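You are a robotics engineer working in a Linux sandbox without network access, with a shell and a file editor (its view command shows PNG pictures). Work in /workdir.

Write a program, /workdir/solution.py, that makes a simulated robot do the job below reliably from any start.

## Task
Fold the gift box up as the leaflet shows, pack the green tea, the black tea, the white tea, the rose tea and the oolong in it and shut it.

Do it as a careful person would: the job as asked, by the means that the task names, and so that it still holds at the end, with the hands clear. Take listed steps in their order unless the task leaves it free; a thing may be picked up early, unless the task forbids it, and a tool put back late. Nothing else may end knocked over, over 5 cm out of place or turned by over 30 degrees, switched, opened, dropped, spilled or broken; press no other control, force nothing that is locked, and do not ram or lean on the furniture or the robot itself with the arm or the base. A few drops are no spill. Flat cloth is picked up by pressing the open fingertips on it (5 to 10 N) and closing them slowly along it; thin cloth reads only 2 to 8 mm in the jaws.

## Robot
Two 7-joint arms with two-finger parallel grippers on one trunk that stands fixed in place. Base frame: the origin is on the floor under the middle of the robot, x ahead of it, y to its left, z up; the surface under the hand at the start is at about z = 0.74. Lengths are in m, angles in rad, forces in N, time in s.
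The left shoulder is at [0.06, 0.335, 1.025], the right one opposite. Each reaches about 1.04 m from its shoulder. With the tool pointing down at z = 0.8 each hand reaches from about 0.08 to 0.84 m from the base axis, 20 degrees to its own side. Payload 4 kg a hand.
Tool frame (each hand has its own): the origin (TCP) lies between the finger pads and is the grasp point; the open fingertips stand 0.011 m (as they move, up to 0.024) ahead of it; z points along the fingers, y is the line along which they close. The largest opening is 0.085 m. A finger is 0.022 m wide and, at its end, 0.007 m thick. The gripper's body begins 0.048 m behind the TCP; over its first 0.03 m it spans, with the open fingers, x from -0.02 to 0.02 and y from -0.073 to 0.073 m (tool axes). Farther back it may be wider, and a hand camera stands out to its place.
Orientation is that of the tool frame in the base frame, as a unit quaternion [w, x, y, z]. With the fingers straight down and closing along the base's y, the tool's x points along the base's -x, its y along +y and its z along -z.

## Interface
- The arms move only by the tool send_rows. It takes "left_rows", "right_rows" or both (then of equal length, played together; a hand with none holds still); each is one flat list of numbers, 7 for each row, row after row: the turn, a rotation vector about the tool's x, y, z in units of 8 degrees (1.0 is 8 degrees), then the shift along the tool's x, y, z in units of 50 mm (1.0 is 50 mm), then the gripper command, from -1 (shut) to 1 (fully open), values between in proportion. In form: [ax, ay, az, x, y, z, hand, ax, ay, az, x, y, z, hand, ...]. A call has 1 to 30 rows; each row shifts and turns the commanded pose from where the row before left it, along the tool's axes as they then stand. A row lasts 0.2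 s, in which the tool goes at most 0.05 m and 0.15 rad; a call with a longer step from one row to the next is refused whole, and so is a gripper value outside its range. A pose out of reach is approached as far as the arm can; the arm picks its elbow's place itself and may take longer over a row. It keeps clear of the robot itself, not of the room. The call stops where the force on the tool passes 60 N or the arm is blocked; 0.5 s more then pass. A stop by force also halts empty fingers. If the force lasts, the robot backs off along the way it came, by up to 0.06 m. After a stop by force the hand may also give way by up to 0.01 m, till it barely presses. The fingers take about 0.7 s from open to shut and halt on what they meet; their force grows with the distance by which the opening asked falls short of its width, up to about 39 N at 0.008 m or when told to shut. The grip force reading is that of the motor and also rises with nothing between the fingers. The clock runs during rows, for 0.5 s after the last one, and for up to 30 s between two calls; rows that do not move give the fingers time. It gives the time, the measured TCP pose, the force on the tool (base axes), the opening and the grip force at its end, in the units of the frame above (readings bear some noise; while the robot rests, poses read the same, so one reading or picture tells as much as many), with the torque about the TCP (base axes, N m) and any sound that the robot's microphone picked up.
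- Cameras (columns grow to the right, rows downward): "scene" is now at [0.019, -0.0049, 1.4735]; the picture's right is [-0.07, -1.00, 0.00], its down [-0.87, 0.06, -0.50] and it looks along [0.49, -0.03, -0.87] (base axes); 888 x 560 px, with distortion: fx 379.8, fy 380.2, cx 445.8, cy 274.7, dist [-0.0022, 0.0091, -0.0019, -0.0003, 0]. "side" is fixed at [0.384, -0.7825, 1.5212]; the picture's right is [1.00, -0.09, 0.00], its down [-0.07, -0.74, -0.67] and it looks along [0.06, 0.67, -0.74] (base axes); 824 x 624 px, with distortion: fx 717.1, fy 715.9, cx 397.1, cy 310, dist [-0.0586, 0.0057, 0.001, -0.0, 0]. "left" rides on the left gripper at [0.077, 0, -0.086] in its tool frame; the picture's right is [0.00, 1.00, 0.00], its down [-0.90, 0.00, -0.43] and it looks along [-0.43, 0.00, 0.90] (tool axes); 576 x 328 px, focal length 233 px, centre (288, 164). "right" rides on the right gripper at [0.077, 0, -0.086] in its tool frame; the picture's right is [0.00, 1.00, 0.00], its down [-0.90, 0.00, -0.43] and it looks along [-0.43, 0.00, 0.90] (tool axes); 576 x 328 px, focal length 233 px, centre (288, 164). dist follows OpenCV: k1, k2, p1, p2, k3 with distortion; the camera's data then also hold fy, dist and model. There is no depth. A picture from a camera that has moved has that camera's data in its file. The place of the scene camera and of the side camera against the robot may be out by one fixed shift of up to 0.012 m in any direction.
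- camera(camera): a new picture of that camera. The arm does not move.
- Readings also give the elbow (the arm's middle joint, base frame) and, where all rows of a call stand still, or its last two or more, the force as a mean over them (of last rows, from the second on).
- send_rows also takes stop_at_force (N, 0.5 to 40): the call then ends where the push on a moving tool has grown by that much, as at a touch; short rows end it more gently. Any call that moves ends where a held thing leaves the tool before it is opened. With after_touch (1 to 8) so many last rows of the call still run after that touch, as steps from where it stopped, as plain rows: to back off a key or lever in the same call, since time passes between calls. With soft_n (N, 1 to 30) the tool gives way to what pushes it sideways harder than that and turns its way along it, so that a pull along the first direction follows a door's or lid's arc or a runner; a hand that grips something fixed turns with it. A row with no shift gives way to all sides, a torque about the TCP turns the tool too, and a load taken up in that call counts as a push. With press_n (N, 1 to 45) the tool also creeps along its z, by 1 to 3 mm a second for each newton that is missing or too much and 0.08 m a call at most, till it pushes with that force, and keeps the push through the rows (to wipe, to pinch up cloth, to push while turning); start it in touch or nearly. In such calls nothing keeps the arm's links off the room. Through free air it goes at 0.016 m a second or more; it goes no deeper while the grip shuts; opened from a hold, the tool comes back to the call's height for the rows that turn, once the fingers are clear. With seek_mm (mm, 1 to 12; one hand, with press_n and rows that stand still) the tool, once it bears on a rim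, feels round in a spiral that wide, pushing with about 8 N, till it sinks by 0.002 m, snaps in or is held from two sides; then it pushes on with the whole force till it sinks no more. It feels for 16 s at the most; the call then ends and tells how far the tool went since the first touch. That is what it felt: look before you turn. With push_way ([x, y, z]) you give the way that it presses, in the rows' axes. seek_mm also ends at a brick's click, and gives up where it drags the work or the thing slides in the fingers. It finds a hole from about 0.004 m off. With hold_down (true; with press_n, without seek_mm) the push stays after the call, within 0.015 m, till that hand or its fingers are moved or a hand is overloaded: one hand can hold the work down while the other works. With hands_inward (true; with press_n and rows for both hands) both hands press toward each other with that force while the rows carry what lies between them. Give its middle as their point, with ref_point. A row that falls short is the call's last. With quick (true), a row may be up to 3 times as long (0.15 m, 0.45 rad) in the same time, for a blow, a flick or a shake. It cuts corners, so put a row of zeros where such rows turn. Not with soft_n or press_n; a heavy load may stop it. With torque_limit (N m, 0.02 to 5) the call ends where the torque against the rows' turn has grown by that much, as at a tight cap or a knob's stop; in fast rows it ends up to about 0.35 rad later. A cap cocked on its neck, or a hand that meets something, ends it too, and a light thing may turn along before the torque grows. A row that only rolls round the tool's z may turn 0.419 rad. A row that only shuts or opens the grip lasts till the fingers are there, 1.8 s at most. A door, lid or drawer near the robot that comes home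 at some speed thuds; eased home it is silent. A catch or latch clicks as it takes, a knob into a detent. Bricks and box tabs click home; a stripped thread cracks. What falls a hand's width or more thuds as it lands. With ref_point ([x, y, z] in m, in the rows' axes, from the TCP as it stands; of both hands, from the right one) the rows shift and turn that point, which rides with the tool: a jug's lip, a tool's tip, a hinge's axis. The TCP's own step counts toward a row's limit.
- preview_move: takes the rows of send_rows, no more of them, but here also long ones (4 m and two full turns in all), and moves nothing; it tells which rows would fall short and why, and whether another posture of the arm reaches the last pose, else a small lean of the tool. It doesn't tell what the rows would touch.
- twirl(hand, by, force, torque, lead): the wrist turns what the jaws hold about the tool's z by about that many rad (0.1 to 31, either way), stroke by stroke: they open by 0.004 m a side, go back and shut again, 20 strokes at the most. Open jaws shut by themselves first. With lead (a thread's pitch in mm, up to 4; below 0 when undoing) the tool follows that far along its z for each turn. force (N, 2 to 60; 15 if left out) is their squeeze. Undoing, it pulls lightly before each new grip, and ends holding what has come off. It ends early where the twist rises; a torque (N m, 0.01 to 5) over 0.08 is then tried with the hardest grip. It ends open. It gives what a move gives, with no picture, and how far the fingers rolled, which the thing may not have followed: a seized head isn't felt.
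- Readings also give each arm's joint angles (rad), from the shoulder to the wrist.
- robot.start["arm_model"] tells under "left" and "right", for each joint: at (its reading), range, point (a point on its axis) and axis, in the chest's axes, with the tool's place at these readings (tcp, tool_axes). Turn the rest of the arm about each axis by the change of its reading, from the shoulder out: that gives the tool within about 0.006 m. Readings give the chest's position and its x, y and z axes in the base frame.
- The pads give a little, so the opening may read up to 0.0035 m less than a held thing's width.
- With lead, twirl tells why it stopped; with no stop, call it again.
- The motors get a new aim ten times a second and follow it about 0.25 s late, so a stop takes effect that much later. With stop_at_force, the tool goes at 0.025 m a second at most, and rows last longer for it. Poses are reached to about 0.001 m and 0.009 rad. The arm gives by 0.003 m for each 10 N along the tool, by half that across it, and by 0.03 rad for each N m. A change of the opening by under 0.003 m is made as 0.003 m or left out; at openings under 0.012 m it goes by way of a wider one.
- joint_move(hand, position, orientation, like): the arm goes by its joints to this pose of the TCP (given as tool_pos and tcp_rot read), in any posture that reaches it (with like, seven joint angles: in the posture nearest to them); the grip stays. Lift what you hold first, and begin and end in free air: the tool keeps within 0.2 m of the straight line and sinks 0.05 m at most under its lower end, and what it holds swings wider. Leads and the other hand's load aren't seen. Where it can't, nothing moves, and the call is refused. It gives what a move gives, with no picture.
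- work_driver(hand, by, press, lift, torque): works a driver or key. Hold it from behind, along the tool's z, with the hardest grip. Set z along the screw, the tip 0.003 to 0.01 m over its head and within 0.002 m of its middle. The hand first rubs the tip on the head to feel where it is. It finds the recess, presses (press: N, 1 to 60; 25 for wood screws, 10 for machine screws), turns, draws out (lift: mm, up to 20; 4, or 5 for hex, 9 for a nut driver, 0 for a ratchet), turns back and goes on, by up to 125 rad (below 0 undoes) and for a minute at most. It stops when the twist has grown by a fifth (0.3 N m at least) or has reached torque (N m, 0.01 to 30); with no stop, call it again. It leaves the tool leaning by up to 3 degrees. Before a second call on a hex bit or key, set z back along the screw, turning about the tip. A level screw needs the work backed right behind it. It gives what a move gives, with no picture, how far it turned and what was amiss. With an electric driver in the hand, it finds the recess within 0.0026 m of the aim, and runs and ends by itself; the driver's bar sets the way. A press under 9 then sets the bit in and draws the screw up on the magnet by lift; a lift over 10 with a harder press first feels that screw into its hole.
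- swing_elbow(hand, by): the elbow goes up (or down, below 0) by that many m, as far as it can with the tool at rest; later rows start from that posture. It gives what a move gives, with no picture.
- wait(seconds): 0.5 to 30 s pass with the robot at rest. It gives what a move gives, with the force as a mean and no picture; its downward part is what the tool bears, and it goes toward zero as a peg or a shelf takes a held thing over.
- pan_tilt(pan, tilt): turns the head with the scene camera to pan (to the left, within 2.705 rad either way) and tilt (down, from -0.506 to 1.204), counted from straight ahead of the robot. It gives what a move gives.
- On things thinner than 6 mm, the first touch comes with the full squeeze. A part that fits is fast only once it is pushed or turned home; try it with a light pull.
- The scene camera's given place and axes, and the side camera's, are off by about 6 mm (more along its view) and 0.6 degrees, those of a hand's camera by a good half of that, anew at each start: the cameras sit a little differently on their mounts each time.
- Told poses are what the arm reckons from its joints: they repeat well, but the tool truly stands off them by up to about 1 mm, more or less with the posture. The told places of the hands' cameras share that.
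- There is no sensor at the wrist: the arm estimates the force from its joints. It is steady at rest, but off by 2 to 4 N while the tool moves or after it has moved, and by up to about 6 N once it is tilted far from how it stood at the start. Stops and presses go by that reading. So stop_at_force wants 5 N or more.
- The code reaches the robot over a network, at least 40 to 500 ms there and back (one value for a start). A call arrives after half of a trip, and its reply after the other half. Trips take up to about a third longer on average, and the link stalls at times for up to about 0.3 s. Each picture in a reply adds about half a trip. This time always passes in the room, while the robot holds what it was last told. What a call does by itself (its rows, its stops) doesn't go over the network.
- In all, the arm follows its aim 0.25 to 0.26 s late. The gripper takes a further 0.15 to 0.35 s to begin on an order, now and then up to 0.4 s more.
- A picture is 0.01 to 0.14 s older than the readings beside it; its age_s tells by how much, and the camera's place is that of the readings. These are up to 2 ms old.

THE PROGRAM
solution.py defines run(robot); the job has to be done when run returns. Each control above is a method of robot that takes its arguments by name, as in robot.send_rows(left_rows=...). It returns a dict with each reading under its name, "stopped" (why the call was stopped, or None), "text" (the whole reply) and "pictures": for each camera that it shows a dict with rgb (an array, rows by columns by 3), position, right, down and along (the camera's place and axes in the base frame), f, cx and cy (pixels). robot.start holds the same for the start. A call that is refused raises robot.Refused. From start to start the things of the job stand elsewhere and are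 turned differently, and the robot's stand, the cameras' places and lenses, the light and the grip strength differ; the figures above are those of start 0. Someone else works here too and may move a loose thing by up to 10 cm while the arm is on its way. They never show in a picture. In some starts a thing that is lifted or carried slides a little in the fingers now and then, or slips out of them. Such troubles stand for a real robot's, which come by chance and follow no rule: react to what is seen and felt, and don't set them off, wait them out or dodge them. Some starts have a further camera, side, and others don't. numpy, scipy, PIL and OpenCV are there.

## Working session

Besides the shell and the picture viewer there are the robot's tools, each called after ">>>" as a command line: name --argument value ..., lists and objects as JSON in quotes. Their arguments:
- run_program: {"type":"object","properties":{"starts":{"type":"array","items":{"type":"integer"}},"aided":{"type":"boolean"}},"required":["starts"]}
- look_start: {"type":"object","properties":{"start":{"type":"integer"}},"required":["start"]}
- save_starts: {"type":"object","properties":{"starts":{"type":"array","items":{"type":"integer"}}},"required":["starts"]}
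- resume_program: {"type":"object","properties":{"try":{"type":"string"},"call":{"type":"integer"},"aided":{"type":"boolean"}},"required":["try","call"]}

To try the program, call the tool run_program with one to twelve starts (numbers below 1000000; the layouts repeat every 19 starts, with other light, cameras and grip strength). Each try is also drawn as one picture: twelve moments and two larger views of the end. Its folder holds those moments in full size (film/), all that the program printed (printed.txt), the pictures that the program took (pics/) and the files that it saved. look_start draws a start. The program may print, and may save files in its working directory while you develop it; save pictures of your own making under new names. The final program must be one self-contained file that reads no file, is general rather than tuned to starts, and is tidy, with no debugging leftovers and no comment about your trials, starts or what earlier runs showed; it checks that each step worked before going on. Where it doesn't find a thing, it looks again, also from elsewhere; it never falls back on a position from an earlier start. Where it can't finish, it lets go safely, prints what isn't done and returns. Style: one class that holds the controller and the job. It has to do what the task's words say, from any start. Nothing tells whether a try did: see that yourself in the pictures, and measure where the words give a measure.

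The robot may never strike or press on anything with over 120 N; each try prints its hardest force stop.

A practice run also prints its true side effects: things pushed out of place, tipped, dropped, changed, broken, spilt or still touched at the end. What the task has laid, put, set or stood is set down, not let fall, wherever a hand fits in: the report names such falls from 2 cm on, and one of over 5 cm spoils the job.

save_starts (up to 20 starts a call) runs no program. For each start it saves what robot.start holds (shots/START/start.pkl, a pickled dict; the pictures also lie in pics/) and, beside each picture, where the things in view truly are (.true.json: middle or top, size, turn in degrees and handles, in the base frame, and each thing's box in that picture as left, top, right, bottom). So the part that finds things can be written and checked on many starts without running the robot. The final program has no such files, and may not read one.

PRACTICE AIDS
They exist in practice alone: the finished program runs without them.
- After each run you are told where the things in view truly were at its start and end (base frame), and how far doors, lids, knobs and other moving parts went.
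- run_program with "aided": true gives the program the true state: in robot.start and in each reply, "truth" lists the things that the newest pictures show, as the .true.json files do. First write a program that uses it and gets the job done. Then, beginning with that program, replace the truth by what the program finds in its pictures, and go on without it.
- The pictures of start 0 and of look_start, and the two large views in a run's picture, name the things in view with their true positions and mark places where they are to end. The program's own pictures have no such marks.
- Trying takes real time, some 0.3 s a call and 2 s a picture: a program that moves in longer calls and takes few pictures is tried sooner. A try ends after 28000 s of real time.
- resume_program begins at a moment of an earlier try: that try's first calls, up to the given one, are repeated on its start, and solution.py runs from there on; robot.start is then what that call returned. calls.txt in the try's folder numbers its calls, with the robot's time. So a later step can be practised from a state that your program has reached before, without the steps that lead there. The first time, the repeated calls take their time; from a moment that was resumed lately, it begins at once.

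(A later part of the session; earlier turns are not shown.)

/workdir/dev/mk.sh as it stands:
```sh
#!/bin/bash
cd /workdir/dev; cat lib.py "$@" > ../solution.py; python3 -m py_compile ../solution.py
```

```bash
cd /workdir && cat v/mk.sh && v/mk.sh && wc solution.py && sed -n 1,330p solution.py
```

```text
#!/bin/bash
cd /workdir/v; cat head.py motion.py ${SEE:-see.py} look.py fold.py tea.py job.py "$@" > ../solution.py; python3 -m py_compile ../solution.py
 1275  8378 67362 solution.py
"""Fold the gift box up from its flat blank, pack the five teas in it and shut it.

Lengths are in mm and angles in degrees.  The box frame has its origin on the table under the
middle of the box's floor, with u toward the lid, v to the left and z up.  A pose of the box or
of a tea is (x, y, yaw) in the base frame.
"""
import re
from contextlib import suppress
from types import SimpleNamespace

import cv2
import numpy as np
from scipy.spatial.transform import Rotation, Slerp

HANDS = ("left", "right")
SIGN = {"left": 1, "right": -1}
OTHER = {"left": "right", "right": "left"}
SHOULDER = {hand: np.array([60.0, 335 * SIGN[hand], 1025]) for hand in HANDS}
WRIST = 305             # from the TCP back to the wrist
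REACH = (260, 712)      # how near to its shoulder, and how far from it, a wrist can go
OPEN = 85               # widest opening of the jaws
TIP_RADIUS = 6          # the shut fingertips are round across the jaws
TABLE = 740.0
HALF = 1.4              # half the card's thickness; the creases lie at this height

HEAD_TILT = 1.05        # rad; shows the whole table
BOX_Y = -55.0           # the box is worked on to the right of the camera's pole
FLAP_X = 378.0          # from here the right hand reaches the far edge of the lid's flap
PACK_X = 420.0          # here both hands have room to pack the box and to shut it

# Colour of each tea's carton against its label: log brightness, log red/green, log blue/green.
TEAS = {"green tea": (-0.33, -0.3, -0.3), "black tea": (-1.1, 0.0, 0.02), "white tea": (0.05, -0.02, 0.0),
        "rose tea": (-0.17, 0.22, 0.08), "oolong": (-0.4, 0.4, -0.7)}
TINT_WEIGHT = np.float32((0.6, 1.5, 1))
TEA_WIDTH, TEA_HEIGHT = 44, 17
TEA_RIM = np.array([(u, v, TEA_HEIGHT) for u in range(-22, 23, 11) for v in range(-22, 23, 11)
                    if 22 in (abs(u), abs(v))], float)
SLOTS = ((35, 53), (35, -53), (-29, 53), (-29, -53), (3, 0))    # (u, v) of the teas in the box


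def across(half):
    """Outline that is symmetric about the u axis, from its left half."""
    return half + [(u, -v) for u, v in half[::-1]]


# Panels of the blank: the panel each hangs on, and its convex outline (u, v) when flat.
# The edge from the last corner back to the first lies on its crease.
PANELS = {
    "floor": (None, across([(-81.5, 91.5), (81.5, 91.5)])),
    "front wall": ("floor", across([(-81.5, 92), (-124.5, 92)])),
    "wall top": ("front wall", across([(-124.5, 88.7), (-131.2, 88.7)])),
    "inner wall": ("wall top", across([(-131.2, 88.7), (-172.1, 85.9)])),
    "back wall": ("floor", across([(81.5, 91), (124.5, 91)])),
    "lid": ("back wall", across([(124.5, 86.6), (278, 86.6)])),
    "flap": ("lid", across([(278, 82.5), (313.3, 70.3)])),
}
for _hand in HANDS:
    for _name, _parent, _outline in (
            ("side", "floor", [(-78.3, 91.5), (-78.3, 134.5), (78.3, 134.5), (78.3, 91.5)]),
            ("front ear", _hand + " side",
             [(-78.3, 94), (-133.7, 94), (-133.7, 122.6), (-113.6, 132.6), (-78.3, 132.6)]),
            ("back ear", _hand + " side",
             [(78.3, 94), (129.2, 94), (129.2, 122.6), (109.2, 132.6), (78.3, 132.6)]),
            ("wing", "lid", [(131, 86.6), (134.4, 96.6), (141.2, 104.7), (153.1, 113.3),
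                             (170, 122), (258.3, 122), (272.2, 86.6)])):
        PANELS[f"{_hand} {_name}"] = (_parent, [(u, v * SIGN[_hand]) for u, v in _outline])
LID = list(PANELS).index("lid")
LID_PRINT = np.array([(201 + 70 * np.cos(a), 70 * np.sin(a), 0) for a in np.arange(16) * np.pi / 8])
BLANK_MIDDLE = 64       # u of the flat blank's centre of area
WING_GRIP = (215, 122)  # (u, v) on the blank's edge; the wings stay flat the longest
EDGE_GRIPS = ((64, 134.5), (0, 134.5), (-60, 134.5), (-152, 87.3), WING_GRIP)

# What the pictures are fitted with: the box's pose, the angle at each panel's crease, and the turn
# and shift by which each camera sits off its told place.
CAMERAS = ("scene", "left", "right")
UNKNOWNS = ["x", "y", "yaw", *PANELS, *(f"{camera} {k}" for camera in CAMERAS for k in range(6))]
POSE, ANGLES, MOUNTS = slice(0, 3), slice(3, 3 + len(PANELS)), slice(3 + len(PANELS), None)
MOUNT_PLAY = np.array([0.6] * 3 + [8, 8, 12] + ([0.35] * 3 + [3.5] * 3) * 2)
CUT = 255               # label of what is not red in a drawing of the box: cut edges and print


def cos_sin(angle):
    return np.cos(np.radians(angle)), np.sin(np.radians(angle))


def turn(axis, angle):
    """Rotation matrix about a unit axis."""
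    return Rotation.from_rotvec(np.radians(angle) * np.asarray(axis, float)).as_matrix()


def yawed(angle):
    c, s = cos_sin(angle)
    return np.array([[c, -s, 0], [s, c, 0], [0, 0, 1]])


def wrapped(angle, period=360):
    return (angle + period / 2) % period - period / 2


def hand_down(camera=180, tilt=0, toward=0):
    """Orientation of a hand that points down, with its camera at one azimuth and its top tilted
    toward another."""
    return turn(yawed(toward)[:, 1], tilt) @ yawed(camera) @ np.diag([1, -1, -1])


def finger_length(opening):
    """How far the fingertips stand ahead of the TCP."""
    return np.sqrt(57.5 ** 2 - (opening / 2 - 5.7) ** 2) - 32.8


def on_panel(angle, radius, off=HALF):
    """(out, up) from a crease on the table to a point of a panel raised by that angle; off is
    counted from the middle of the card toward its outer face."""
    c, s = cos_sin(angle)
    return radius * c + off * s, HALF + radius * s - off * c


def placed(pose, points):
    """Base-frame place of points given in the frame of a pose."""
    return np.asarray(points, float) @ yawed(pose[2]).T + [pose[0], pose[1], TABLE]


def seen_from(pose, points):
    """Base-frame points in the frame of a pose."""
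    return (np.asarray(points, float) - [pose[0], pose[1], TABLE]) @ yawed(pose[2])


class GiftBoxJob:
    """Controller for both arms and the cameras, and the job itself."""

    def __init__(self, robot):
        self.robot = robot
        self.reply = robot.start
        self.aim = {hand: (*self.measured(hand), OPEN) for hand in HANDS}
        self.carrying = False
        self.pose = np.zeros(3)                     # of the box
        self.place = np.array([0, BOX_Y, 0])        # where the step in hand needs the box
        self.angle = dict.fromkeys(PANELS, 0.0)     # of each panel at its crease
        self.teas = {}                              # pose of each tea
        self.empty = []                             # places where a close look showed no tea
        self.table_edge = None
        self.doubted = None                         # pose of the box that a close look called in doubt
        self.clicks = 0
        self.locked = False                         # whether the front wall is known to be pressed home
        self.mounts = np.zeros((len(CAMERAS), 6))
        self.rim = self.trace_rim()

    # ------------------------------------------------------------------ moving

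    def measured(self, hand):
        w, x, y, z = self.reply[hand + "_tcp_rot"]
        return (1000 * np.array(self.reply[hand + "_tool_pos"]),
                Rotation.from_quat([x, y, z, w]).as_matrix())

    def opening(self, hand):
        return 1000 * self.reply[hand + "_grip_width"]

    def force(self, hand):
        """Force on the hand, in the axes of the box."""
        return np.array(self.reply[hand + "_force"]) @ yawed(self.pose[2])

    def at(self, point, rot, opening=0, rows=1, offset=(0, 0, 0), frame=None):
        """Waypoint that puts the middle of the fingertips, or a point offset from it in the
        tool's axes, at a point of the box frame (or of another one)."""
        frame = self.pose if frame is None else frame
        rot = yawed(frame[2]) @ rot
        lead = np.array([0, 0, finger_length(opening)]) + offset
        return placed(frame, point) - rot @ lead, rot, opening, rows

    def ball_at(self, centre, rot, rows=1):
        """Waypoint for the centre of the shut fingertips' rounding."""
        return self.at(centre, rot, 0, rows, offset=(0, 0, -TIP_RADIUS))

    def still(self, hand, seconds):
        return (*self.aim[hand], round(seconds / 0.2))

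    def plan(self, hand, way, step):
        """Rows that lead through the waypoints, each with the aim at which it ends."""
        place, rot, _ = self.aim[hand]
        rows = []
        for goal, goal_rot, opening, least in way:
            spin = Rotation.from_matrix(rot.T @ goal_rot).as_rotvec(degrees=True)
            count = int(np.ceil(max(least, np.linalg.norm(goal - place) / step,
                                    np.linalg.norm(spin) / 8) - 1e-6))
            shift = (goal - place) / count
            for _ in range(count):
                row = [*(spin / count / 8), *(shift @ rot / 50), 2 * opening / OPEN - 1]
                place = place + shift
                rot = rot @ Rotation.from_rotvec(spin / count, degrees=True).as_matrix()
                rows.append((row, (place, rot, opening)))
        return rows

    def move(self, ways, step=45):
        """Play the waypoints of one or both hands; raises RuntimeError if they fall short."""
        plans = {hand: self.plan(hand, way, step) for hand, way in ways.items()}
        length = max(map(len, plans.values()))
        for rows in plans.values():
            row, aim = rows[-1]
            rows += [([0] * 6 + row[6:], aim)] * (length - len(rows))
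        for first in range(0, length, 30):
            self.reply = self.robot.send_rows(**{
                hand + "_rows": [float(x) for row, _ in rows[first:first + 30] for x in row]
                for hand, rows in plans.items()})
            why = self.reply["stopped"]
            self.clicks += str(self.reply.get("heard")).count("click")
            if not why and "out of reach" not in self.reply["text"]:
                for hand, rows in plans.items():
                    self.aim[hand] = rows[first:first + 30][-1][1]
                continue
            row = re.search(r"row (\d+)", why or "")
            index = min(first + (int(row.group(1)) - 1 if row else 0), length - 1)
            rest = {hand: [(*aim, 1) for _, aim in plans[hand][index:]] if hand in plans
                    else [self.still(hand, 0.2)] for hand in HANDS}
            for hand in HANDS if why else plans:
                self.aim[hand] = (*self.measured(hand), rest[hand][0][2])
            if why and "left the tool" in why and not self.carrying:
                return self.move(rest, step)    # only a panel has slid off a finger
            raise RuntimeError(why or "a pose is out of reach")

    def go(self, hand, *way, step=45):
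        self.move({hand: way}, step)

    def swing(self, hand, goal):
        """Waypoints to a goal in free air: the wrist turns the way that it has room for, and passes
        in front of its shoulder."""
        def azimuth(rot):
            middle = 180 + 135 * SIGN[hand]
            upright = Rotation.align_vectors([[0, 0, -1]], [rot[:, 2]])[0].as_matrix() @ rot
            return middle + wrapped(np.degrees(np.arctan2(upright[1, 0], upright[0, 0])) - middle)

        place, rot, _ = self.aim[hand]
        start, end = azimuth(rot), azimuth(goal[1])
        rots = [rot, goal[1]] if abs(end - start) < 120 else [rot, hand_down((start + end) / 2), goal[1]]
        turns = Slerp(np.linspace(0, 1, len(rots)), Rotation.from_matrix(rots))
        way = []
        for part in (0.25, 0.5, 0.75):
            spot, rot = place + part * (goal[0] - place), turns(part).as_matrix()
            while np.linalg.norm(spot - WRIST * rot[:, 2] - SHOULDER[hand]) < REACH[0] + 10:
                spot[0] += 5
            way.append((spot, rot, goal[2], 1))
        return way + [goal]

    def approach(self, goals):
        """Bring hands through free air to the waypoints from which their work begins."""
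        self.move({hand: self.swing(hand, goal) for hand, goal in goals.items()})

    @staticmethod
    def parked(hand):
        """Waypoint high at the hand's own side, from where its camera looks at the box."""
        side = SIGN[hand]
        return np.array([450, BOX_Y + 275 * side, 960]), hand_down(180 + 90 * side, 58, 90 * side), OPEN, 1

    def park(self):
        rises = {}
        for hand, (place, rot, opening) in self.aim.items():
            if place[2] < TABLE + 130:
                rises[hand] = [(np.array([*place[:2], TABLE + 130]), rot, opening, 1)]
        if rises:
            with suppress(RuntimeError):    # a stretched arm rises only part of the way
                self.move(rises)
        self.approach({hand: self.parked(hand) for hand in HANDS})

    def back_off(self):
        """After a move has fallen short, let go and draw both hands back along their fingers."""
        self.carrying = False
        for hand in HANDS:
            place, rot = self.measured(hand)
            opening = min(OPEN, self.opening(hand) + 15)
            with suppress(RuntimeError):
                self.go(hand, (place, rot, opening, 4), (place - 60 * rot[:, 2], rot, opening, 3))

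    def hold_down(self, hand, u, v, rot, force, shove=(0, 0)):
        """Press the card on the table with the shut fingertips, with a set sideways force too."""
        self.go(hand, self.at((u, v, 8), rot), self.at((u, v, 8), rot), step=25)
        free = self.force(hand)
        point = np.array([u, v, 4.3 - force / 2.4])
        for attempt in range(4):
            self.go(hand, self.at(point, rot, rows=1 if attempt else 3))
            excess = self.force(hand) - free - (-shove[0], -shove[1], force)
            if np.abs(excess).max() < 3:
                break
            point += np.clip(excess / (1.5, 1.5, 2.3), -6, 6)

    # ------------------------------------------------------------------ model of the box

    @staticmethod
    def trace_rim():
        """The edges of all panels of the flat blank, and points along them."""
        outlines = [np.array(outline, np.float32) for _, outline in PANELS.values()]
        edges, points = [], []
        for panel, corners in enumerate(outlines):
            for a, b in zip(corners, np.roll(corners, -1, 0)):
                length = np.linalg.norm(b - a)
                normal = np.array([b[1] - a[1], a[0] - b[0]]) / length
                normal *= np.sign(normal @ (a - corners.mean(0)))
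                beyond = ((a + b) / 2 + normal / 2).tolist()
                cut = all(cv2.pointPolygonTest(other, beyond, False) < 0 for other in outlines)
                edges.append((panel, [(*a, 0), (*b, 0), (*b, 2 * HALF), (*a, 2 * HALF)], (*normal, 0), cut))
                count = max(1, int(length / 5))
                for along in (np.arange(count) + 0.5) / count:
                    u, v = a + along * (b - a)
                    if not (u < -170 and 28 < abs(v) < 72):     # the tabs are not modelled
                        points.append((panel, (u, v, HALF), (*normal, 0)))
        columns = [np.array(column) for column in (*zip(*edges), *zip(*points))]
        return SimpleNamespace(**dict(zip(
            ("edge_panel", "edge_quad", "edge_normal", "edge_cut", "panel", "point", "normal"), columns)))

    def state(self):
        return np.concatenate([self.pose, list(self.angle.values()), self.mounts.ravel()])

    def adopt(self, state):
        self.pose = np.array([*state[:2], wrapped(state[2])])
        self.angle.update(zip(PANELS, state[ANGLES]))
        self.mounts = state[MOUNTS].reshape(-1, 6).copy()

    @staticmethod
    def panel_frames(state):
        """Rotations and shifts that take the panels from the flat blank to the base frame."""
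        frames = {"floor": (yawed(state[2]), placed(state[POSE], (0, 0, 0)))}
        for (name, (parent, outline)), angle in zip(PANELS.items(), state[ANGLES]):
            if parent:
                (u0, v0), (u1, v1), (u2, v2) = outline[0], outline[1], outline[-1]
                axis = np.array([u2 - u0, v2 - v0, 0]) / np.hypot(u2 - u0, v2 - v0)
                bend = turn(axis * np.sign(axis[0] * (v1 - v0) - axis[1] * (u1 - u0)), angle)
                pivot = np.array([u0, v0, HALF])
                rot, shift = frames[parent]
                frames[name] = (rot @ bend, shift + rot @ (pivot - bend @ pivot))
        return tuple(np.array(part) for part in zip(*frames.values()))

    def rim_points(self, state):
```

```bash
cd /workdir; ls v runs | head -150
```

```text
runs:
002_start0
003_start0
004_start0
005_start0
006_start0
007_start0
008_start0
009_start0
010_start0
011_start0
012_start0
013_start0
014_start0
015_start0
016_start0
017_start0
018_start12
019_start12
020_start12
021_start12
022_start12
023_start12
024_start12
025_start12
026_start12
027_start12
028_start12
029_start12
030_start12
031_start12
032_start12
033_start12
034_start12
035_start12
036_start12
037_start12
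038_start12
039_start12
040_start12
041_start12
042_start12
043_start12
044_start12
045_start12
046_start12
047_start12
048_start12
049_start12
050_start12
051_start12
052_start12
053_start12
054_start12
055_start12
056_start12
057_start12
058_start12
059_start12
060_start12
061_start12
062_start12
063_start12
064_start12
065_start12
065_start13
065_start17
065_start2
065_start8
065_start9
066_start8
067_start8
068_start8
069_start8
070_start8
071_start8
072_start6
072_start9
073_start1
073_start12
073_start13
073_start9
074_start12
074_start13
074_start17
074_start3
074_start5
074_start7
075_start7

v:
aid.py
aid0.py
ed.py
fold.py
head.py
job.py
look.py
mk.sh
motion.py
off.py
proto.py
res.py
sab.py
see.py
see0.py
t1.py
t10.py
t11.py
t12.py
t13.py
t14.py
t15.py
t2.py
t3.py
t4.py
t5.py
t6.py
t7.py
t8.py
t9.py
tea.py
```

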